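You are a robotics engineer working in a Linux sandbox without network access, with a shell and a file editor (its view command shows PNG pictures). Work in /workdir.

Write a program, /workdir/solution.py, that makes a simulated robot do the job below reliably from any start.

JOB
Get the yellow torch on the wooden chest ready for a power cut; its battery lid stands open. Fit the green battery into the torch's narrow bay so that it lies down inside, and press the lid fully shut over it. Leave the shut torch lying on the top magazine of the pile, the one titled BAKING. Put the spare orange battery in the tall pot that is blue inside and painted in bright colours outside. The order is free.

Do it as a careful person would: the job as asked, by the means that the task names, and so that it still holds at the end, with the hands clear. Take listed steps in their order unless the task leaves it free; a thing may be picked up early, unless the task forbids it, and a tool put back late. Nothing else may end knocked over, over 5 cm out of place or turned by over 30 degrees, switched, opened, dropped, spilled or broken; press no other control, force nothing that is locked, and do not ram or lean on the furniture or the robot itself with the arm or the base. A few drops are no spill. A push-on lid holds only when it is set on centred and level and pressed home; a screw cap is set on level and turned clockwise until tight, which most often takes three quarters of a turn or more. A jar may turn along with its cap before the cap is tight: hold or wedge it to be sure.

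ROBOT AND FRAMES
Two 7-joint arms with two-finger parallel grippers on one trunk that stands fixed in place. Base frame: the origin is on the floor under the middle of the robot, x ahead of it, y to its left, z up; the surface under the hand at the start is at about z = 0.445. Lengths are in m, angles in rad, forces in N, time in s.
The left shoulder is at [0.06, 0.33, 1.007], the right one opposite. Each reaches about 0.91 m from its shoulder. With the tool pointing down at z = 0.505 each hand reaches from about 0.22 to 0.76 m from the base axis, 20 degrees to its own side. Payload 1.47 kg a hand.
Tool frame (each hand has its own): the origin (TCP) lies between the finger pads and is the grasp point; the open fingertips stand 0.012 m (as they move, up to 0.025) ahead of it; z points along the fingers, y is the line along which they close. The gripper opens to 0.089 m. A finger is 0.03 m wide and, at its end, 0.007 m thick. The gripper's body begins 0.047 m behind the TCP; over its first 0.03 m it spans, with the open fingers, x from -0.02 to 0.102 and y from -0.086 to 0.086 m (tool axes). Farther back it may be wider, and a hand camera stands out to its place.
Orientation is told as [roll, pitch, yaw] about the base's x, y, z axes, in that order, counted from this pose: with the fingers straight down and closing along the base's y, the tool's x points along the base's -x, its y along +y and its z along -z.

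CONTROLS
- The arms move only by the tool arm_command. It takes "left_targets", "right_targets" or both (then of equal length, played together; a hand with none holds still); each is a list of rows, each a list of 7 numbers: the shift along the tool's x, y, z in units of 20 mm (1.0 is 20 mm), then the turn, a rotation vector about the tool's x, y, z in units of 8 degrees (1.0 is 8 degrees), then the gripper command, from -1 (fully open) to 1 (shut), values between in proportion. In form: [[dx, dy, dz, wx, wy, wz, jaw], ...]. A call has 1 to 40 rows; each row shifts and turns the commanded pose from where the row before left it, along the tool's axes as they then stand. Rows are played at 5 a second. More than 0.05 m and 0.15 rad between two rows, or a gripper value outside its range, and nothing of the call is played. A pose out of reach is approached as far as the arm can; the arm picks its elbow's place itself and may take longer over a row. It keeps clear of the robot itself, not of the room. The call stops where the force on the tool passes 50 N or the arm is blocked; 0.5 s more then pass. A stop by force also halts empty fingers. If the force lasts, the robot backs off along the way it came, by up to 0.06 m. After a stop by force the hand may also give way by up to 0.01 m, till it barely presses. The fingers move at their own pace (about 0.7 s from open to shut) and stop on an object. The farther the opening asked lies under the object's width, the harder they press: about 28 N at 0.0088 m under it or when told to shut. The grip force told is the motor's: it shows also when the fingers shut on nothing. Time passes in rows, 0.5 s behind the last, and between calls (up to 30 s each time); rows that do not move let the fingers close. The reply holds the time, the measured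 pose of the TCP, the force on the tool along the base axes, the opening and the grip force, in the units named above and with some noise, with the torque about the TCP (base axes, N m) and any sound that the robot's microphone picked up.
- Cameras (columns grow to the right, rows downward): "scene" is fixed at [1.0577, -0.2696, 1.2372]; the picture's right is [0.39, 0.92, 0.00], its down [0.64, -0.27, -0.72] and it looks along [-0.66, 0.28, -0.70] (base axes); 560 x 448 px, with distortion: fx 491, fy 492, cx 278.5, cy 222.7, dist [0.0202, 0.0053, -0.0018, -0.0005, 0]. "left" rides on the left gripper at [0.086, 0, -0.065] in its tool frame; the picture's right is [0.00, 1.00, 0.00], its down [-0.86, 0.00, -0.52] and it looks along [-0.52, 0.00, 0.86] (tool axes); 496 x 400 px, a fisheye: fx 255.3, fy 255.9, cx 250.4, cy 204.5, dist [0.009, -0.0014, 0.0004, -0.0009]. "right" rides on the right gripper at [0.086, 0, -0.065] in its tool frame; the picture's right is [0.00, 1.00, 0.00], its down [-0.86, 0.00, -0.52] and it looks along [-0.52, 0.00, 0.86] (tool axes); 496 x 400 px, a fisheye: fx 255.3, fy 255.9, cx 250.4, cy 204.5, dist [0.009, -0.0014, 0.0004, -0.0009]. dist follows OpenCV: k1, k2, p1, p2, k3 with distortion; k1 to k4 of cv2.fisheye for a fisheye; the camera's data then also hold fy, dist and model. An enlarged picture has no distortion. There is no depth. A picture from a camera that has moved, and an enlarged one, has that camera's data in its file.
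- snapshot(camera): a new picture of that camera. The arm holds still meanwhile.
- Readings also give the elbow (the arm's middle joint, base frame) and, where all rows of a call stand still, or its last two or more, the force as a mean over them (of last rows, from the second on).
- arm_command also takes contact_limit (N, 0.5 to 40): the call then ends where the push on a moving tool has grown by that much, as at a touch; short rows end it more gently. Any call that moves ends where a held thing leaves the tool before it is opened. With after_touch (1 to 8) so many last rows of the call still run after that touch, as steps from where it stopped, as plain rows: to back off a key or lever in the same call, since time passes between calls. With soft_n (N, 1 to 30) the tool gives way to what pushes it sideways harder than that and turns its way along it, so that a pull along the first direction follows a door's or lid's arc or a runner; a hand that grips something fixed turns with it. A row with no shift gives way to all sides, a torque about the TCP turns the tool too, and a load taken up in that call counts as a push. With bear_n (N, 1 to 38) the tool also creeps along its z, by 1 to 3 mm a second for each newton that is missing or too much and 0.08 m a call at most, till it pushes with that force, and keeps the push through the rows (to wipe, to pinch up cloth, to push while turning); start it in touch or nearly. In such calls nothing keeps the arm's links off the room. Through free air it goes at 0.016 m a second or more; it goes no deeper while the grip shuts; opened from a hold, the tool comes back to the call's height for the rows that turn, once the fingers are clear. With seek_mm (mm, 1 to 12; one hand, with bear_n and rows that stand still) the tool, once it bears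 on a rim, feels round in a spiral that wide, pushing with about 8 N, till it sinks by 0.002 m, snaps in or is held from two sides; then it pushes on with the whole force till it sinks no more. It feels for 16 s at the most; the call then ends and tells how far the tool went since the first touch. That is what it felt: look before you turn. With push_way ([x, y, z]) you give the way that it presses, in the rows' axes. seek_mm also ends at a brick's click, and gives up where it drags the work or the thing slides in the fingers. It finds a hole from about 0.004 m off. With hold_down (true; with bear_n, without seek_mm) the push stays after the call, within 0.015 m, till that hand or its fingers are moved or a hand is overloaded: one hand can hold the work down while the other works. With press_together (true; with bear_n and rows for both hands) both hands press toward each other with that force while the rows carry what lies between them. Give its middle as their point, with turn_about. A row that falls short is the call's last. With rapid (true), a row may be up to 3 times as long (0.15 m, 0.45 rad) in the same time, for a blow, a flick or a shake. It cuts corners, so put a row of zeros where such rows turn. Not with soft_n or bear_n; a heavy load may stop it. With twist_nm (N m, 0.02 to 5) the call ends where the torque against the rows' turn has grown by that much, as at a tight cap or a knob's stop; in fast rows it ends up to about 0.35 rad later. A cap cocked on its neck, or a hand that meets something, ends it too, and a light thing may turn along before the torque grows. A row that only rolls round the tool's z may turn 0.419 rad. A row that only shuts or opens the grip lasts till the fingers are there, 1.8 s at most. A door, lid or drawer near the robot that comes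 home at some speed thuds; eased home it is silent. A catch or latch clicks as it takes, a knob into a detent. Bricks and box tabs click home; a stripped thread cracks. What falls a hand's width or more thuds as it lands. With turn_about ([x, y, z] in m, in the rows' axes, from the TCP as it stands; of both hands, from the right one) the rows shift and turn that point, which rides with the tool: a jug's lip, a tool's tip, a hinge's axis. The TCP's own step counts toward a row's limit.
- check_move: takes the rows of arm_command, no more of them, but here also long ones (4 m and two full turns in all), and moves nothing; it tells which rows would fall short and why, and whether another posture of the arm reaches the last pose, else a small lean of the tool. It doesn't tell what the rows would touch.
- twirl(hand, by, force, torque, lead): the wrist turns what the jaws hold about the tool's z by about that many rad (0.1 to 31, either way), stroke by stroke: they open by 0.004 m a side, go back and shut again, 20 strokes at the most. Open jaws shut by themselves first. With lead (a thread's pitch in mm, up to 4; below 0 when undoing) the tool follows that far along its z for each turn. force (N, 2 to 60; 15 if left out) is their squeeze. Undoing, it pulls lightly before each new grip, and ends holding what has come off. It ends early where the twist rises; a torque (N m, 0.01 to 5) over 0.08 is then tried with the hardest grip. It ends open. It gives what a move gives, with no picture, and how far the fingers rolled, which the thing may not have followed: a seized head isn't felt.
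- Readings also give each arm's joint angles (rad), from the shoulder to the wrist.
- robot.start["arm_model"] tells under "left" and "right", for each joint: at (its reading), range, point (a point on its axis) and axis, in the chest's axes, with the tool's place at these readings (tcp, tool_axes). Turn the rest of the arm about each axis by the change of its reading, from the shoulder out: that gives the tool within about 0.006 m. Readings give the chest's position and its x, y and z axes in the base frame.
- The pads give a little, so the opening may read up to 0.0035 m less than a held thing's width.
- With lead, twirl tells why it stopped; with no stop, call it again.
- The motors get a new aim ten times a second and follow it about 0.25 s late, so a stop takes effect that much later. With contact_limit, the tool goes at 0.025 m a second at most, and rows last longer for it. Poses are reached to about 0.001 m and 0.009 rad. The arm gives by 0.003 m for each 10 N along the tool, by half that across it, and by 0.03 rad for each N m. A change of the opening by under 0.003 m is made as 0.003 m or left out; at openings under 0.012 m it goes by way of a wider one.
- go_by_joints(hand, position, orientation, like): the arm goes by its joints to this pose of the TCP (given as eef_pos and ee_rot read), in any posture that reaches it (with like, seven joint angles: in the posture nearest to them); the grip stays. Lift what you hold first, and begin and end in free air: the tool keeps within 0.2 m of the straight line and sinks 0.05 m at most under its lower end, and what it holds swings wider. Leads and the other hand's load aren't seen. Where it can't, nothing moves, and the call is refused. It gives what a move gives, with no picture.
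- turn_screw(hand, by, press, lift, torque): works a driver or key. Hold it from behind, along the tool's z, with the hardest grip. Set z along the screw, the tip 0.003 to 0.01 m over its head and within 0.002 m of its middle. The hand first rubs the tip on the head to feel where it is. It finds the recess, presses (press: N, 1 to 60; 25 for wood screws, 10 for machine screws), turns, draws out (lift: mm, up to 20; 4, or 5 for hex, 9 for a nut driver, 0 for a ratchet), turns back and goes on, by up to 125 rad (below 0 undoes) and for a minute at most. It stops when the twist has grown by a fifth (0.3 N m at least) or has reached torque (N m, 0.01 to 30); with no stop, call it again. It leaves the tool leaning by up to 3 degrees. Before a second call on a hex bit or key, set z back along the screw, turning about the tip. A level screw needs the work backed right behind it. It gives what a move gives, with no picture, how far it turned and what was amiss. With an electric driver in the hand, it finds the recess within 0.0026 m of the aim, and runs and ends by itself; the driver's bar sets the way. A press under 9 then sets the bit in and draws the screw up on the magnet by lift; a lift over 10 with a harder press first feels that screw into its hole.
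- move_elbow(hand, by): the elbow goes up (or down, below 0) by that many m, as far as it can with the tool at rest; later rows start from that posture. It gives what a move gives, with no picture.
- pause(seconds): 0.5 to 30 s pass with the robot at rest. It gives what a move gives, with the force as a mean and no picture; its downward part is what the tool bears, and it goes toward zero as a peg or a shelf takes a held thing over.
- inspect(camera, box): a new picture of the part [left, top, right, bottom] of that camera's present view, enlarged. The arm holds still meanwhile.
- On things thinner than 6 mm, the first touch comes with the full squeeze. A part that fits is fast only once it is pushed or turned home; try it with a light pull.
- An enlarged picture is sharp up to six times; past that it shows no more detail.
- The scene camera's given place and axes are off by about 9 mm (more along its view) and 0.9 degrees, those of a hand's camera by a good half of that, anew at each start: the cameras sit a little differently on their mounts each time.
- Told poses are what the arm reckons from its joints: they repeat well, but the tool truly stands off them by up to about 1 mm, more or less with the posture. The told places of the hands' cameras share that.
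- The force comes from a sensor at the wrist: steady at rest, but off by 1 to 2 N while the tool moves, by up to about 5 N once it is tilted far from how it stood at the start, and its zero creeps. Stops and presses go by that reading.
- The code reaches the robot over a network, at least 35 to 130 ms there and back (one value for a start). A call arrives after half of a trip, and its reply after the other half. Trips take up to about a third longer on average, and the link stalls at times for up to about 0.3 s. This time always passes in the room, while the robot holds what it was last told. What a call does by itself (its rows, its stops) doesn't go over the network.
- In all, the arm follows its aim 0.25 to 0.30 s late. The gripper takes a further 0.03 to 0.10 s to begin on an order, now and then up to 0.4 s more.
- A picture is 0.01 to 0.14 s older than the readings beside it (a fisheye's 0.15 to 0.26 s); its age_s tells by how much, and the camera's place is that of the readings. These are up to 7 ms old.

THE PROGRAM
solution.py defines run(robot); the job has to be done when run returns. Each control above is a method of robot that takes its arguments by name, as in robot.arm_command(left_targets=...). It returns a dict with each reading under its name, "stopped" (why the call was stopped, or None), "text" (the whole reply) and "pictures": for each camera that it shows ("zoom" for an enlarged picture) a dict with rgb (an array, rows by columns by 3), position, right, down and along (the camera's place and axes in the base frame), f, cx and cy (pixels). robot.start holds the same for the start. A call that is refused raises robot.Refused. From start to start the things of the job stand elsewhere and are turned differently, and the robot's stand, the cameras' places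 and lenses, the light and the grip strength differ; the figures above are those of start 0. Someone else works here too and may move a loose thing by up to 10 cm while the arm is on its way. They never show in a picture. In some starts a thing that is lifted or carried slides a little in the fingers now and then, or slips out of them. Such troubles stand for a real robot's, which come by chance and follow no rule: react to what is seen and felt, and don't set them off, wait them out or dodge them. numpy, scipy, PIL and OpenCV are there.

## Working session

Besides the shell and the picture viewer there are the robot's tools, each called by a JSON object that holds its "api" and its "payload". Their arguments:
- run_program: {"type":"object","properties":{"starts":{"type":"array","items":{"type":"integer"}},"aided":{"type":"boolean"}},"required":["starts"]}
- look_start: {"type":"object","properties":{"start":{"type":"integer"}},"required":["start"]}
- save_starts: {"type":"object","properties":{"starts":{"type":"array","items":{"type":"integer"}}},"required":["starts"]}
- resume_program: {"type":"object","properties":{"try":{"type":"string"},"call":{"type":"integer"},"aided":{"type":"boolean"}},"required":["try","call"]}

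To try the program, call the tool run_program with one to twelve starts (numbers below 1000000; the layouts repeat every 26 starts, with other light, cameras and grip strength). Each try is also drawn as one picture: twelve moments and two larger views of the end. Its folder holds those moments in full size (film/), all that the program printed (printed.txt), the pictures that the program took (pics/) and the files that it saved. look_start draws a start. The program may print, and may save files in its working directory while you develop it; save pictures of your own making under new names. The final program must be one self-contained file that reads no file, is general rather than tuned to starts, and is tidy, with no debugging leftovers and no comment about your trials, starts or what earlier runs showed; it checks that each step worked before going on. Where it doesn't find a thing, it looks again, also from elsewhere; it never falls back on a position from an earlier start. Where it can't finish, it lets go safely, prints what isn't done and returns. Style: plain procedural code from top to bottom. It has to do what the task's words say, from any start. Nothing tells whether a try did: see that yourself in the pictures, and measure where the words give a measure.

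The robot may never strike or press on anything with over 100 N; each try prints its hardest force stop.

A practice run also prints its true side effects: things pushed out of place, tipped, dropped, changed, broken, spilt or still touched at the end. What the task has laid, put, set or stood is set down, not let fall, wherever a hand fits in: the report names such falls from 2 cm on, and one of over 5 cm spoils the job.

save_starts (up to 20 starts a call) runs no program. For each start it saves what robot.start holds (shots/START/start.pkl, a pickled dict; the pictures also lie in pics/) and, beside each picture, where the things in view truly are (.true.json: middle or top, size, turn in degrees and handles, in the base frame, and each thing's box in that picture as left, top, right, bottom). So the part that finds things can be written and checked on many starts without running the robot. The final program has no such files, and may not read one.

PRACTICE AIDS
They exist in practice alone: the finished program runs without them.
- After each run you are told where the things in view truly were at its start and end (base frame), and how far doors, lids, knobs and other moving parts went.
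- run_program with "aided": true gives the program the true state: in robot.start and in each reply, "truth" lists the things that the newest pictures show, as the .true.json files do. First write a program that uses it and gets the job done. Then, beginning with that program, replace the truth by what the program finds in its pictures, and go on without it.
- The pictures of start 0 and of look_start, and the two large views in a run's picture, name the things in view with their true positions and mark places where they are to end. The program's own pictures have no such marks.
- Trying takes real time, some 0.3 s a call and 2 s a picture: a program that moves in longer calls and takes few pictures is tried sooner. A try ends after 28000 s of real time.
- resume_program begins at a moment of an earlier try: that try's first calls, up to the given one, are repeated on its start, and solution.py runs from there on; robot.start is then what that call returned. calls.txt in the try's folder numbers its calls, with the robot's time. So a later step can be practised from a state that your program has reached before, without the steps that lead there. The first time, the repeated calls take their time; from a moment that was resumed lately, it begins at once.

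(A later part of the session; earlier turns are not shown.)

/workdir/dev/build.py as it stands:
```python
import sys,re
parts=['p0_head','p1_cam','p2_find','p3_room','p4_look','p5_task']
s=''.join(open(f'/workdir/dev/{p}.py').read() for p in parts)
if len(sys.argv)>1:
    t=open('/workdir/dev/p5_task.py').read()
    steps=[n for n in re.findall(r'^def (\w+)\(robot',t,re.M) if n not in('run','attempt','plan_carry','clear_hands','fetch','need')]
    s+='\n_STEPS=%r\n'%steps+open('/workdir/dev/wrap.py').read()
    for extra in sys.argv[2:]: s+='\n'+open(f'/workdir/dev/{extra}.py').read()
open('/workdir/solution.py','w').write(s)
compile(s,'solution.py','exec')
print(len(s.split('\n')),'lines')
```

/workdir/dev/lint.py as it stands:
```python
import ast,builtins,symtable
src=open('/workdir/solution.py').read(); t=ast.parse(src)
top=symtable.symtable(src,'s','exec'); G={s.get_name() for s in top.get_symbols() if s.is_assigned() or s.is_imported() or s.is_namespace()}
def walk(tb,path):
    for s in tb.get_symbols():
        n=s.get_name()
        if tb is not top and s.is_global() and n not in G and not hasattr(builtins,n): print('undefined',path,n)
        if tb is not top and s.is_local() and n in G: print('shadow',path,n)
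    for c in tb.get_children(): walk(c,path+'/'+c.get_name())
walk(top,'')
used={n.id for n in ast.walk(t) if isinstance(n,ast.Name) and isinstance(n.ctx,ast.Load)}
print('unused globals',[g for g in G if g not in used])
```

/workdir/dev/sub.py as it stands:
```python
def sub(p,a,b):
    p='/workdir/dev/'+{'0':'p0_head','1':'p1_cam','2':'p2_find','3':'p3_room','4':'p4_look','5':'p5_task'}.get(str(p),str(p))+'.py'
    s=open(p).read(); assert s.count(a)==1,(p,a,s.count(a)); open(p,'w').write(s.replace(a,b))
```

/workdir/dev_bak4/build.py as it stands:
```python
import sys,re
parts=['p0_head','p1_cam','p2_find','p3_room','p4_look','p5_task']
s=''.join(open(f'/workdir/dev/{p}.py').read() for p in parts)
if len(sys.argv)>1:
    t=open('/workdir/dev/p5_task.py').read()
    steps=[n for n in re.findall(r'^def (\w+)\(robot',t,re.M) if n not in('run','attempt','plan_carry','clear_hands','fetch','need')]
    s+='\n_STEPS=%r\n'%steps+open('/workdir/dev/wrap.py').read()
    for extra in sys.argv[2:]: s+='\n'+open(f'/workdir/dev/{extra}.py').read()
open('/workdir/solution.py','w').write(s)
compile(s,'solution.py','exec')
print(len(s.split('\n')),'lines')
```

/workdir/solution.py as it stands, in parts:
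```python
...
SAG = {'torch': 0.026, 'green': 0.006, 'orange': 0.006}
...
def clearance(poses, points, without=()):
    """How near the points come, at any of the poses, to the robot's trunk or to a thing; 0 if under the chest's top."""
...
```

{"api": "run_program", "payload": {"starts": [104,105,106,107,108,109,110,111], "aided": true}}

```text
start 104: the program ran to its end; ended at 232 s after 149 calls; force stops 0; side effects: none; picture: runs/039_start104/film.png
truly, at the start (base frame, m): rechargeable battery middle [0.69, -0.061, 0.461], turned -134.0 degrees; battery bay of the torch top [0.489, 0.041, 0.45], turned -114.0 degrees; battery lid of the torch middle [0.534, 0.021, 0.532], turned to 100.0 degrees (shut 0.0, open 100.0); torch middle [0.471, 0.049, 0.473], turned -114.0 degrees; magazine middle [0.519, 0.294, 0.479], turned 91.0 degrees; rechargeable battery middle [0.596, -0.106, 0.461], turned 64.0 degrees; painted pot middle [0.458, -0.235, 0.52], turned 95.0 degrees; magazine middle [0.519, 0.289, 0.471], turned 98.0 degrees; torch switch middle [0.436, 0.065, 0.51], turned to -0.0 degrees (shut 0.0, open 50.0); magazine middle [0.519, 0.287, 0.464], turned 90.0 degrees; magazine middle [0.519, 0.294, 0.456], turned 96.0 degrees; magazine middle [0.519, 0.29, 0.449], turned 94.0 degrees; chest lid middle [0.54, 0.24, 0.428], turned to -0.0 degrees (shut 0.0, open 98.0)
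truly, at the end (base frame, m): rechargeable battery middle [0.516, 0.314, 0.504], turned 3.0 degrees; battery bay of the torch top [0.519, 0.314, 0.487], turned 2.0 degrees; battery lid of the torch middle [0.519, 0.313, 0.528], turned to -0.0 degrees (shut 0.0, open 100.0); torch middle [0.52, 0.294, 0.51], turned 2.0 degrees; magazine middle [0.519, 0.294, 0.479], turned 91.0 degrees; rechargeable battery middle [0.457, -0.237, 0.465], turned 67.0 degrees; painted pot middle [0.458, -0.235, 0.52], turned 95.0 degrees; tv remote channel up key middle [0.452, 0.55, 0.466], slid to -0.0 (shut 0.0, open 0.002); tv remote mute key middle [0.486, 0.55, 0.466], slid to -0.0 (shut 0.0, open 0.002); tv remote power key middle [0.416, 0.55, 0.466], slid to -0.0 (shut 0.0, open 0.002); tv remote middle [0.504, 0.55, 0.455], turned 90.0 degrees; disc player remote stop key middle [0.472, 0.64, 0.466], slid to -0.0 (shut 0.0, open 0.002); disc player remote play key middle [0.436, 0.64, 0.466], slid to -0.0 (shut 0.0, open 0.002); disc player remote eject key middle [0.506, 0.64, 0.466], slid to -0.0 (shut 0.0, open 0.002); disc player remote middle [0.524, 0.64, 0.455], turned 90.0 degrees; torch switch middle [0.522, 0.255, 0.548], turned to -0.0 degrees (shut 0.0, open 50.0)
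truly, parts that move: battery lid of the torch turns from 0 (shut) to 100 (open) degrees: 100 at the start, -0 to 100 on the way, -0 at the end; torch switch turns from 0 (shut) to 50 (open) degrees: -0 at the start, -0 to -0 on the way, -0 at the end; chest lid turns from 0 (shut) to 98 (open) degrees: -0 at the start, -0 to -0 on the way, -0 at the end; tv remote channel up key slides from 0 (shut) to 2 (open) mm: -0 at the start, -0 to -0 on the way, -0 at the end; tv remote mute key slides from 0 (shut) to 2 (open) mm: -0 at the start, -0 to -0 on the way, -0 at the end; tv remote power key slides from 0 (shut) to 2 (open) mm: -0 at the start, -0 to -0 on the way, -0 at the end; disc player remote stop key slides from 0 (shut) to 2 (open) mm: -0 at the start, -0 to -0 on the way, -0 at the end; disc player remote play key slides from 0 (shut) to 2 (open) mm: -0 at the start, -0 to -0 on the way, -0 at the end
The job is done.

start 105: the program ran to its end; ended at 227 s after 157 calls; force stops 0; side effects: none; picture: runs/039_start105/film.png
truly, at the start (base frame, m): rechargeable battery middle [0.639, -0.116, 0.461], turned 120.0 degrees; battery bay of the torch top [0.489, -0.032, 0.45], turned 95.0 degrees; battery lid of the torch middle [0.44, -0.036, 0.532], turned to 100.0 degrees (shut 0.0, open 100.0); torch middle [0.509, -0.03, 0.473], turned 95.0 degrees; magazine middle [0.435, 0.355, 0.479], turned 91.0 degrees; rechargeable battery middle [0.593, 0.103, 0.461], turned 110.0 degrees; painted pot middle [0.382, -0.243, 0.52], turned 37.0 degrees; torch switch middle [0.548, -0.026, 0.51], turned to -0.0 degrees (shut 0.0, open 50.0); magazine middle [0.435, 0.35, 0.471], turned 98.0 degrees; magazine middle [0.435,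 0.348, 0.464], turned 90.0 degrees; magazine middle [0.435, 0.355, 0.456], turned 96.0 degrees; chest lid middle [0.49, 0.19, 0.428], turned to -0.0 degrees (shut 0.0, open 98.0); magazine middle [0.435, 0.351, 0.449], turned 94.0 degrees
truly, at the end (base frame, m): rechargeable battery middle [0.435, 0.33, 0.503], turned -178.0 degrees; battery bay of the torch top [0.438, 0.33, 0.487], turned -178.0 degrees; battery lid of the torch middle [0.438, 0.331, 0.528], turned to -0.0 degrees (shut 0.0, open 100.0); torch middle [0.437, 0.35, 0.51], turned -178.0 degrees; magazine middle [0.435, 0.355, 0.479], turned 91.0 degrees; painted pot middle [0.382, -0.243, 0.52], turned 37.0 degrees; torch switch middle [0.435, 0.389, 0.548], turned to -0.0 degrees (shut 0.0, open 50.0); tv remote mute key middle [0.402, 0.611, 0.466], slid to -0.0 (shut 0.0, open 0.002); tv remote middle [0.42, 0.611, 0.455], turned 90.0 degrees; tv remote channel up key middle [0.368, 0.611, 0.466], slid to -0.0 (shut 0.0, open 0.002); tv remote power key middle [0.332, 0.611, 0.466], slid to -0.0 (shut 0.0, open 0.002); magazine middle [0.435, 0.35, 0.471], turned 98.0 degrees; magazine middle [0.435, 0.348, 0.464], turned 90.0 degrees; magazine middle [0.435, 0.355, 0.456], turned 96.0 degrees; magazine middle [0.435, 0.351, 0.449], turned 94.0 degrees; chest lid middle [0.49, 0.19, 0.428], turned to -0.0 degrees (shut 0.0, open 98.0)
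truly, parts that move: battery lid of the torch turns from 0 (shut) to 100 (open) degrees: 100 at the start, -0 to 100 on the way, -0 at the end; torch switch turns from 0 (shut) to 50 (open) degrees: -0 at the start, -0 to -0 on the way, -0 at the end; chest lid turns from 0 (shut) to 98 (open) degrees: -0 at the start, -0 to -0 on the way, -0 at the end; tv remote mute key slides from 0 (shut) to 2 (open) mm: -0 at the start, -0 to -0 on the way, -0 at the end; chest hasp turns from 0 (shut) to 150 (open) degrees: 0 at the start, 0 to 0 on the way, 0 at the end; tv remote channel up key slides from 0 (shut) to 2 (open) mm: -0 at the start, -0 to -0 on the way, -0 at the end; tv remote power key slides from 0 (shut) to 2 (open) mm: -0 at the start, -0 to -0 on the way, -0 at the end
The job is done.

start 106: the program ran to its end; ended at 218 s after 150 calls; force stops 0; side effects: none; picture: runs/039_start106/film.png
truly, at the start (base frame, m): rechargeable battery middle [0.616, -0.262, 0.461], turned 138.0 degrees; battery bay of the torch top [0.292, -0.071, 0.45], turned 132.0 degrees; battery lid of the torch middle [0.256, -0.104, 0.532], turned to 100.0 degrees (shut 0.0, open 100.0); torch middle [0.307, -0.058, 0.473], turned 132.0 degrees; magazine middle [0.435, 0.198, 0.479], turned 91.0 degrees; rechargeable battery middle [0.523, -0.157, 0.461], turned -97.0 degrees; painted pot middle [0.349, -0.289, 0.52], turned -77.0 degrees; torch switch middle [0.336, -0.032, 0.51], turned to -0.0 degrees (shut 0.0, open 50.0)
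truly, at the end (base frame, m): rechargeable battery middle [0.438, 0.175, 0.503], turned -178.0 degrees; battery bay of the torch top [0.438, 0.175, 0.487], turned -178.0 degrees; battery lid of the torch middle [0.438, 0.176, 0.528], turned to -0.0 degrees (shut 0.0, open 100.0); torch middle [0.438, 0.195, 0.51], turned -178.0 degrees; magazine middle [0.435, 0.198, 0.479], turned 91.0 degrees; painted pot middle [0.349, -0.289, 0.52], turned -77.0 degrees; disc player remote eject key middle [0.422, 0.544, 0.466], slid to -0.0 (shut 0.0, open 0.002); disc player remote stop key middle [0.388, 0.544, 0.466], slid to -0.0 (shut 0.0, open 0.002); disc player remote middle [0.44, 0.544, 0.455], turned 90.0 degrees; tv remote mute key middle [0.402, 0.454, 0.466], slid to -0.0 (shut 0.0, open 0.002); disc player remote play key middle [0.352, 0.544, 0.466], slid to -0.0 (shut 0.0, open 0.002); tv remote middle [0.42, 0.454, 0.455], turned 90.0 degrees; tv remote channel up key middle [0.368, 0.454, 0.466], slid to -0.0 (shut 0.0, open 0.002); tv remote power key middle [0.332, 0.454, 0.466], slid to -0.0 (shut 0.0, open 0.002); torch switch middle [0.436, 0.234, 0.548], turned to -0.0 degrees (shut 0.0, open 50.0); magazine middle [0.435, 0.193, 0.471], turned 98.0 degrees
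truly, parts that move: battery lid of the torch turns from 0 (shut) to 100 (open) degrees: 100 at the start, -0 to 100 on the way, -0 at the end; torch switch turns from 0 (shut) to 50 (open) degrees: -0 at the start, -0 to -0 on the way, -0 at the end; chest lid turns from 0 (shut) to 98 (open) degrees: -0 at the start, -0 to -0 on the way, -0 at the end; tv remote mute key slides from 0 (shut) to 2 (open) mm: -0 at the start, -0 to -0 on the way, -0 at the end; tv remote channel up key slides from 0 (shut) to 2 (open) mm: -0 at the start, -0 to -0 on the way, -0 at the end; tv remote power key slides from 0 (shut) to 2 (open) mm: -0 at the start, -0 to -0 on the way, -0 at the end; disc player remote eject key slides from 0 (shut) to 2 (open) mm: -0 at the start, -0 to -0 on the way, -0 at the end; disc player remote stop key slides from 0 (shut) to 2 (open) mm: -0 at the start, -0 to -0 on the way, -0 at the end
The job is done.

start 107: the program ran to its end; ended at 288 s after 211 calls; force stops 0; side effects: none; picture: runs/039_start107/film.png
truly, at the start (base frame, m): rechargeable battery middle [0.551, -0.036, 0.461], turned 98.0 degrees; battery bay of the torch top [0.48, 0.115, 0.45], turned 80.0 degrees; battery lid of the torch middle [0.432, 0.123, 0.532], turned to 100.0 degrees (shut 0.0, open 100.0); torch middle [0.5, 0.111, 0.473], turned 80.0 degrees; magazine middle [0.535, 0.364, 0.479], turned 91.0 degrees; rechargeable battery middle [0.584, -0.165, 0.461], turned -167.0 degrees; painted pot middle [0.457, -0.181, 0.52], turned 4.0 degrees; torch switch middle [0.538, 0.105, 0.51], turned to -0.0 degrees (shut 0.0, open 50.0)
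truly, at the end (base frame, m): rechargeable battery middle [0.536, 0.383, 0.503], turned 3.0 degrees; battery bay of the torch top [0.533, 0.383, 0.487], turned 3.0 degrees; battery lid of the torch middle [0.533, 0.381, 0.528], turned to -0.0 degrees (shut 0.0, open 100.0); torch middle [0.534, 0.363, 0.51], turned 3.0 degrees; magazine middle [0.535, 0.364, 0.479], turned 91.0 degrees; painted pot middle [0.457, -0.181, 0.52], turned 4.0 degrees; tv remote channel up key middle [0.468, 0.62, 0.466], slid to -0.0 (shut 0.0, open 0.002); tv remote power key middle [0.432, 0.62, 0.466], slid to -0.0 (shut 0.0, open 0.002); tv remote mute key middle [0.502, 0.62, 0.466], slid to -0.0 (shut 0.0, open 0.002); torch switch middle [0.536, 0.324, 0.548], turned to -0.0 degrees (shut 0.0, open 50.0); tv remote middle [0.52, 0.62, 0.455], turned 90.0 degrees; magazine middle [0.535, 0.359, 0.471], turned 98.0 degrees; disc player remote play key middle [0.452, 0.71, 0.466], slid to -0.0 (shut 0.0, open 0.002); disc player remote stop key middle [0.488, 0.71, 0.466], slid to -0.0 (shut 0.0, open 0.002); disc player remote eject key middle [0.522, 0.71, 0.466], slid to -0.0 (shut 0.0, open 0.002); magazine middle [0.535, 0.357, 0.464], turned 90.0 degrees
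truly, parts that move: battery lid of the torch turns from 0 (shut) to 100 (open) degrees: 100 at the start, -0 to 100 on the way, -0 at the end; torch switch turns from 0 (shut) to 50 (open) degrees: -0 at the start, -0 to -0 on the way, -0 at the end; chest lid turns from 0 (shut) to 98 (open) degrees: -0 at the start, -0 to -0 on the way, -0 at the end; tv remote channel up key slides from 0 (shut) to 2 (open) mm: -0 at the start, -0 to -0 on the way, -0 at the end; tv remote power key slides from 0 (shut) to 2 (open) mm: -0 at the start, -0 to -0 on the way, -0 at the end; tv remote mute key slides from 0 (shut) to 2 (open) mm: -0 at the start, -0 to -0 on the way, -0 at the end; disc player remote stop key slides from 0 (shut) to 2 (open) mm: -0 at the start, -0 to -0 on the way, -0 at the end; disc player remote eject key slides from 0 (shut) to 2 (open) mm: -0 at the start, -0 to -0 on the way, -0 at the end
fit_green: the green slipped out of the fingers
The job is done.

start 108: the program ran to its end; ended at 223 s after 148 calls; force stops 0; side effects: none; picture: runs/039_start108/film.png
truly, at the start (base frame, m): rechargeable battery middle [0.582, -0.124, 0.461], turned -91.0 degrees; battery bay of the torch top [0.488, 0.015, 0.45], turned 139.0 degrees; battery lid of the torch middle [0.456, -0.022, 0.532], turned to 100.0 degrees (shut 0.0, open 100.0); torch middle [0.501, 0.03, 0.473], turned 139.0 degrees; magazine middle [0.524, 0.294, 0.479], turned 91.0 degrees; rechargeable battery middle [0.551, -0.204, 0.461], turned -31.0 degrees; painted pot middle [0.304, 0.046, 0.52], turned -88.0 degrees; magazine middle [0.524, 0.289, 0.471], turned 98.0 degrees; magazine middle [0.524, 0.287, 0.464], turned 90.0 degrees; magazine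 middle [0.524, 0.294, 0.456], turned 96.0 degrees; magazine middle [0.524, 0.29, 0.449], turned 94.0 degrees; torch switch middle [0.526, 0.06, 0.51], turned to -0.0 degrees (shut 0.0, open 50.0); chest lid middle [0.49, 0.24, 0.428], turned to -0.0 degrees (shut 0.0, open 98.0)
truly, at the end (base frame, m): rechargeable battery middle [0.529, 0.271, 0.503], turned -178.0 degrees; battery bay of the torch top [0.528, 0.271, 0.487], turned -178.0 degrees; battery lid of the torch middle [0.528, 0.272, 0.528], turned to -0.0 degrees (shut 0.0, open 100.0); torch middle [0.528, 0.29, 0.51], turned -178.0 degrees; magazine middle [0.524, 0.294, 0.479], turned 91.0 degrees; painted pot middle [0.304, 0.046, 0.52], turned -88.0 degrees; tv remote channel up key middle [0.457, 0.55, 0.466], slid to -0.0 (shut 0.0, open 0.002); tv remote mute key middle [0.491, 0.55, 0.466], slid to -0.0 (shut 0.0, open 0.002); tv remote power key middle [0.421, 0.55, 0.466], slid to -0.0 (shut 0.0, open 0.002); tv remote middle [0.509, 0.55, 0.455], turned 90.0 degrees; torch switch middle [0.526, 0.329, 0.548], turned to -0.0 degrees (shut 0.0, open 50.0); disc player remote stop key middle [0.477, 0.64, 0.466], slid to -0.0 (shut 0.0, open 0.002); disc player remote play key middle [0.441, 0.64, 0.466], slid to -0.0 (shut 0.0, open 0.002); disc player remote eject key middle [0.511, 0.64, 0.466], slid to -0.0 (shut 0.0, open 0.002); disc player remote middle [0.529, 0.64, 0.455], turned 90.0 degrees; magazine middle [0.524, 0.289, 0.471], turned 98.0 degrees
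truly, parts that move: battery lid of the torch turns from 0 (shut) to 100 (open) degrees: 100 at the start, -0 to 100 on the way, -0 at the end; torch switch turns from 0 (shut) to 50 (open) degrees: -0 at the start, -0 to -0 on the way, -0 at the end; chest lid turns from 0 (shut) to 98 (open) degrees: -0 at the start, -0 to -0 on the way, -0 at the end; tv remote channel up key slides from 0 (shut) to 2 (open) mm: -0 at the start, -0 to -0 on the way, -0 at the end; tv remote mute key slides from 0 (shut) to 2 (open) mm: -0 at the start, -0 to -0 on the way, -0 at the end; tv remote power key slides from 0 (shut) to 2 (open) mm: -0 at the start, -0 to -0 on the way, -0 at the end; disc player remote stop key slides from 0 (shut) to 2 (open) mm: -0 at the start, -0 to -0 on the way, -0 at the end; disc player remote play key slides from 0 (shut) to 2 (open) mm: -0 at the start, -0 to -0 on the way, -0 at the end
The job is done.

start 109: the program ran to its end; ended at 279 s after 183 calls; force stops 0; side effects: none; picture: runs/039_start109/film.png
truly, at the start (base frame, m): rechargeable battery middle [0.674, -0.307, 0.461], turned -60.0 degrees; battery bay of the torch top [0.534, -0.086, 0.45], turned -74.0 degrees; battery lid of the torch middle [0.581, -0.072, 0.532], turned to 100.0 degrees (shut 0.0, open 100.0); torch middle [0.514, -0.091, 0.473], turned -74.0 degrees; magazine middle [0.545, 0.194, 0.479], turned 91.0 degrees; rechargeable battery middle [0.516, -0.243, 0.461], turned 115.0 degrees; painted pot middle [0.313, -0.183, 0.52], turned 151.0 degrees; magazine middle [0.545, 0.189, 0.471], turned 98.0 degrees; magazine middle [0.545, 0.187, 0.464], turned 90.0 degrees; torch switch middle [0.477, -0.101, 0.51], turned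 to -0.0 degrees (shut 0.0, open 50.0); magazine middle [0.545, 0.194, 0.456], turned 96.0 degrees; magazine middle [0.545, 0.19, 0.449], turned 94.0 degrees; chest lid middle [0.49, 0.14, 0.428], turned to -0.0 degrees (shut 0.0, open 98.0)
truly, at the end (base frame, m): rechargeable battery middle [0.541, 0.214, 0.503], turned 3.0 degrees; battery bay of the torch top [0.543, 0.214, 0.487], turned 3.0 degrees; battery lid of the torch middle [0.543, 0.212, 0.528], turned to -0.0 degrees (shut 0.0, open 100.0); torch middle [0.544, 0.194, 0.51], turned 3.0 degrees; magazine middle [0.545, 0.194, 0.479], turned 91.0 degrees; painted pot middle [0.313, -0.183, 0.52], turned 151.0 degrees; disc player remote play key middle [0.462, 0.54, 0.466], slid to -0.0 (shut 0.0, open 0.002); disc player remote stop key middle [0.498, 0.54, 0.466], slid to -0.0 (shut 0.0, open 0.002); disc player remote eject key middle [0.532, 0.54, 0.466], slid to -0.0 (shut 0.0, open 0.002); tv remote channel up key middle [0.478, 0.45, 0.466], slid to -0.0 (shut 0.0, open 0.002); tv remote power key middle [0.442, 0.45, 0.466], slid to -0.0 (shut 0.0, open 0.002); tv remote mute key middle [0.512, 0.45, 0.466], slid to -0.0 (shut 0.0, open 0.002); disc player remote middle [0.55, 0.54, 0.455], turned 90.0 degrees; tv remote middle [0.53, 0.45, 0.455], turned 90.0 degrees; torch switch middle [0.546, 0.155, 0.548], turned to -0.0 degrees (shut 0.0, open 50.0); magazine middle [0.545, 0.189, 0.471], turned 98.0 degrees
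truly, parts that move: battery lid of the torch turns from 0 (shut) to 100 (open) degrees: 100 at the start, -0 to 100 on the way, -0 at the end; torch switch turns from 0 (shut) to 50 (open) degrees: -0 at the start, -0 to -0 on the way, -0 at the end; chest lid turns from 0 (shut) to 98 (open) degrees: -0 at the start, -0 to -0 on the way, -0 at the end; tv remote channel up key slides from 0 (shut) to 2 (open) mm: -0 at the start, -0 to -0 on the way, -0 at the end; tv remote mute key slides from 0 (shut) to 2 (open) mm: -0 at the start, -0 to -0 on the way, -0 at the end; tv remote power key slides from 0 (shut) to 2 (open) mm: -0 at the start, -0 to -0 on the way, -0 at the end; disc player remote play key slides from 0 (shut) to 2 (open) mm: -0 at the start, -0 to -0 on the way, -0 at the end; disc player remote stop key slides from 0 (shut) to 2 (open) mm: -0 at the start, -0 to -0 on the way, -0 at the end
pot_orange: the fingers met something beside the orange
The job is done.

start 110: the program ran to its end; ended at 225 s after 150 calls; force stops 0; side effects: none; picture: runs/039_start110/film.png
truly, at the start (base frame, m): rechargeable battery middle [0.541, -0.237, 0.461], turned 82.0 degrees; battery bay of the torch top [0.386, 0.003, 0.45], turned -121.0 degrees; battery lid of the torch middle [0.428, -0.022, 0.532], turned to 100.0 degrees (shut 0.0, open 100.0); torch middle [0.369, 0.013, 0.473], turned -121.0 degrees; magazine middle [0.477, 0.244, 0.479], turned 91.0 degrees; rechargeable battery middle [0.512, -0.102, 0.461], turned 23.0 degrees; painted pot middle [0.335, -0.163, 0.52], turned 121.0 degrees; magazine middle [0.477, 0.239, 0.471], turned 98.0 degrees; torch switch middle [0.335, 0.033, 0.51], turned to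 -0.0 degrees (shut 0.0, open 50.0); magazine middle [0.477, 0.237, 0.464], turned 90.0 degrees; magazine middle [0.477, 0.244, 0.456], turned 96.0 degrees
truly, at the end (base frame, m): rechargeable battery middle [0.477, 0.261, 0.503], turned 3.0 degrees; battery bay of the torch top [0.48, 0.262, 0.487], turned 3.0 degrees; battery lid of the torch middle [0.48, 0.26, 0.528], turned to -0.0 degrees (shut 0.0, open 100.0); torch middle [0.481, 0.242, 0.51], turned 3.0 degrees; magazine middle [0.477, 0.244, 0.479], turned 91.0 degrees; painted pot middle [0.335, -0.163, 0.52], turned 121.0 degrees; tv remote mute key middle [0.444, 0.5, 0.466], slid to -0.0 (shut 0.0, open 0.002); tv remote channel up key middle [0.41, 0.5, 0.466], slid to -0.0 (shut 0.0, open 0.002); disc player remote eject key middle [0.464, 0.59, 0.466], slid to -0.0 (shut 0.0, open 0.002); disc player remote stop key middle [0.43, 0.59, 0.466], slid to -0.0 (shut 0.0, open 0.002); tv remote middle [0.462, 0.5, 0.455], turned 90.0 degrees; disc player remote play key middle [0.394, 0.59, 0.466], slid to -0.0 (shut 0.0, open 0.002); tv remote power key middle [0.374, 0.5, 0.466], slid to -0.0 (shut 0.0, open 0.002); disc player remote middle [0.482, 0.59, 0.455], turned 90.0 degrees; torch switch middle [0.483, 0.203, 0.548], turned to -0.0 degrees (shut 0.0, open 50.0); magazine middle [0.477, 0.239, 0.471], turned 98.0 degrees
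truly, parts that move: battery lid of the torch turns from 0 (shut) to 100 (open) degrees: 100 at the start, -0 to 100 on the way, -0 at the end; torch switch turns from 0 (shut) to 50 (open) degrees: -0 at the start, -0 to -0 on the way, -0 at the end; chest lid turns from 0 (shut) to 98 (open) degrees: -0 at the start, -0 to -0 on the way, -0 at the end; tv remote mute key slides from 0 (shut) to 2 (open) mm: -0 at the start, -0 to -0 on the way, -0 at the end; tv remote channel up key slides from 0 (shut) to 2 (open) mm: -0 at the start, -0 to -0 on the way, -0 at the end; tv remote power key slides from 0 (shut) to 2 (open) mm: -0 at the start, -0 to -0 on the way, -0 at the end; disc player remote eject key slides from 0 (shut) to 2 (open) mm: -0 at the start, -0 to -0 on the way, -0 at the end; disc player remote stop key slides from 0 (shut) to 2 (open) mm: -0 at the start, -0 to -0 on the way, -0 at the end
The job is done.

start 111: the program ran to its end; ended at 212 s after 151 calls; force stops 0; side effects: none; picture: runs/039_start111/film.png
truly, at the start (base frame, m): rechargeable battery middle [0.607, -0.115, 0.461], turned 67.0 degrees; battery bay of the torch top [0.439, 0.034, 0.45], turned 15.0 degrees; battery lid of the torch middle [0.426, 0.081, 0.532], turned to 100.0 degrees (shut 0.0, open 100.0); torch middle [0.444, 0.014, 0.473], turned 15.0 degrees; magazine middle [0.535, 0.305, 0.479], turned 91.0 degrees; rechargeable battery middle [0.452, -0.292, 0.461], turned 158.0 degrees; painted pot middle [0.633, -0.236, 0.52], turned -112.0 degrees; magazine middle [0.535, 0.3, 0.471], turned 98.0 degrees; magazine middle [0.535, 0.298, 0.464], turned 90.0 degrees; magazine middle [0.535, 0.305, 0.456], turned 96.0 degrees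; torch switch middle [0.454, -0.023, 0.51], turned to -0.0 degrees (shut 0.0, open 50.0); chest lid middle [0.59, 0.14, 0.428], turned to -0.0 degrees (shut 0.0, open 98.0); magazine middle [0.535, 0.301, 0.449], turned 94.0 degrees
truly, at the end (base frame, m): rechargeable battery middle [0.538, 0.325, 0.503], turned 3.0 degrees; battery bay of the torch top [0.536, 0.324, 0.487], turned 3.0 degrees; battery lid of the torch middle [0.536, 0.323, 0.528], turned to -0.0 degrees (shut 0.0, open 100.0); torch middle [0.537, 0.304, 0.51], turned 3.0 degrees; magazine middle [0.535, 0.305, 0.479], turned 91.0 degrees; painted pot middle [0.633, -0.236, 0.52], turned -112.0 degrees; tv remote channel up key middle [0.468, 0.561, 0.466], slid to -0.0 (shut 0.0, open 0.002); tv remote power key middle [0.432, 0.561, 0.466], slid to -0.0 (shut 0.0, open 0.002); tv remote mute key middle [0.502, 0.561, 0.466], slid to -0.0 (shut 0.0, open 0.002); tv remote middle [0.52, 0.561, 0.455], turned 90.0 degrees; disc player remote play key middle [0.452, 0.651, 0.466], slid to -0.0 (shut 0.0, open 0.002); disc player remote stop key middle [0.488, 0.651, 0.466], slid to -0.0 (shut 0.0, open 0.002); disc player remote eject key middle [0.522, 0.651, 0.466], slid to -0.0 (shut 0.0, open 0.002); disc player remote middle [0.54, 0.651, 0.455], turned 90.0 degrees; torch switch middle [0.538, 0.266, 0.548], turned to -0.0 degrees (shut 0.0, open 50.0); magazine middle [0.535, 0.3, 0.471], turned 98.0 degrees
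truly, parts that move: battery lid of the torch turns from 0 (shut) to 100 (open) degrees: 100 at the start, -0 to 100 on the way, -0 at the end; torch switch turns from 0 (shut) to 50 (open) degrees: -0 at the start, -0 to -0 on the way, -0 at the end; chest lid turns from 0 (shut) to 98 (open) degrees: -0 at the start, -0 to -0 on the way, -0 at the end; tv remote channel up key slides from 0 (shut) to 2 (open) mm: -0 at the start, -0 to -0 on the way, -0 at the end; tv remote power key slides from 0 (shut) to 2 (open) mm: -0 at the start, -0 to -0 on the way, -0 at the end; tv remote mute key slides from 0 (shut) to 2 (open) mm: -0 at the start, -0 to -0 on the way, -0 at the end; disc player remote play key slides from 0 (shut) to 2 (open) mm: -0 at the start, -0 to -0 on the way, -0 at the end; disc player remote stop key slides from 0 (shut) to 2 (open) mm: -0 at the start, -0 to -0 on the way, -0 at the end
The job is done.
```

```bash
cd /workdir; python - <<'E'
import sys; sys.path.insert(0,'dev')
from sub import sub
sub(0,"""# The room left under a carried thing for its sliding down in the fingers, on top of the usual clearance.
SAG""","""# The gap kept round a carried thing, and the further room left under it for its sliding down in the fingers.
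GAP = 0.018
SAG""")
sub(5,"points) < 0.018:","points) < GAP:")
sub(5,"REST[name] + SAG[name] + 0.019 - in_hand[2]","REST[name] + GAP + SAG[name] - in_hand[2]")
E
python dev/build.py && python dev/lint.py | tail -6; awk 'length>120' solution.py; cp solution.py final_v3.py; grep -n "open(\|pickle\|truth\|_log" solution.py; rm -rf dev_bak4; mkdir dev_bak4; cp dev/*.py dev_bak4/
```

```text
1462 lines
shadow /shut_lid hand
shadow /lay_torch hand
shadow /clear_hands hand
shadow /park_hands hand
shadow /run hand
unused globals ['run']
```

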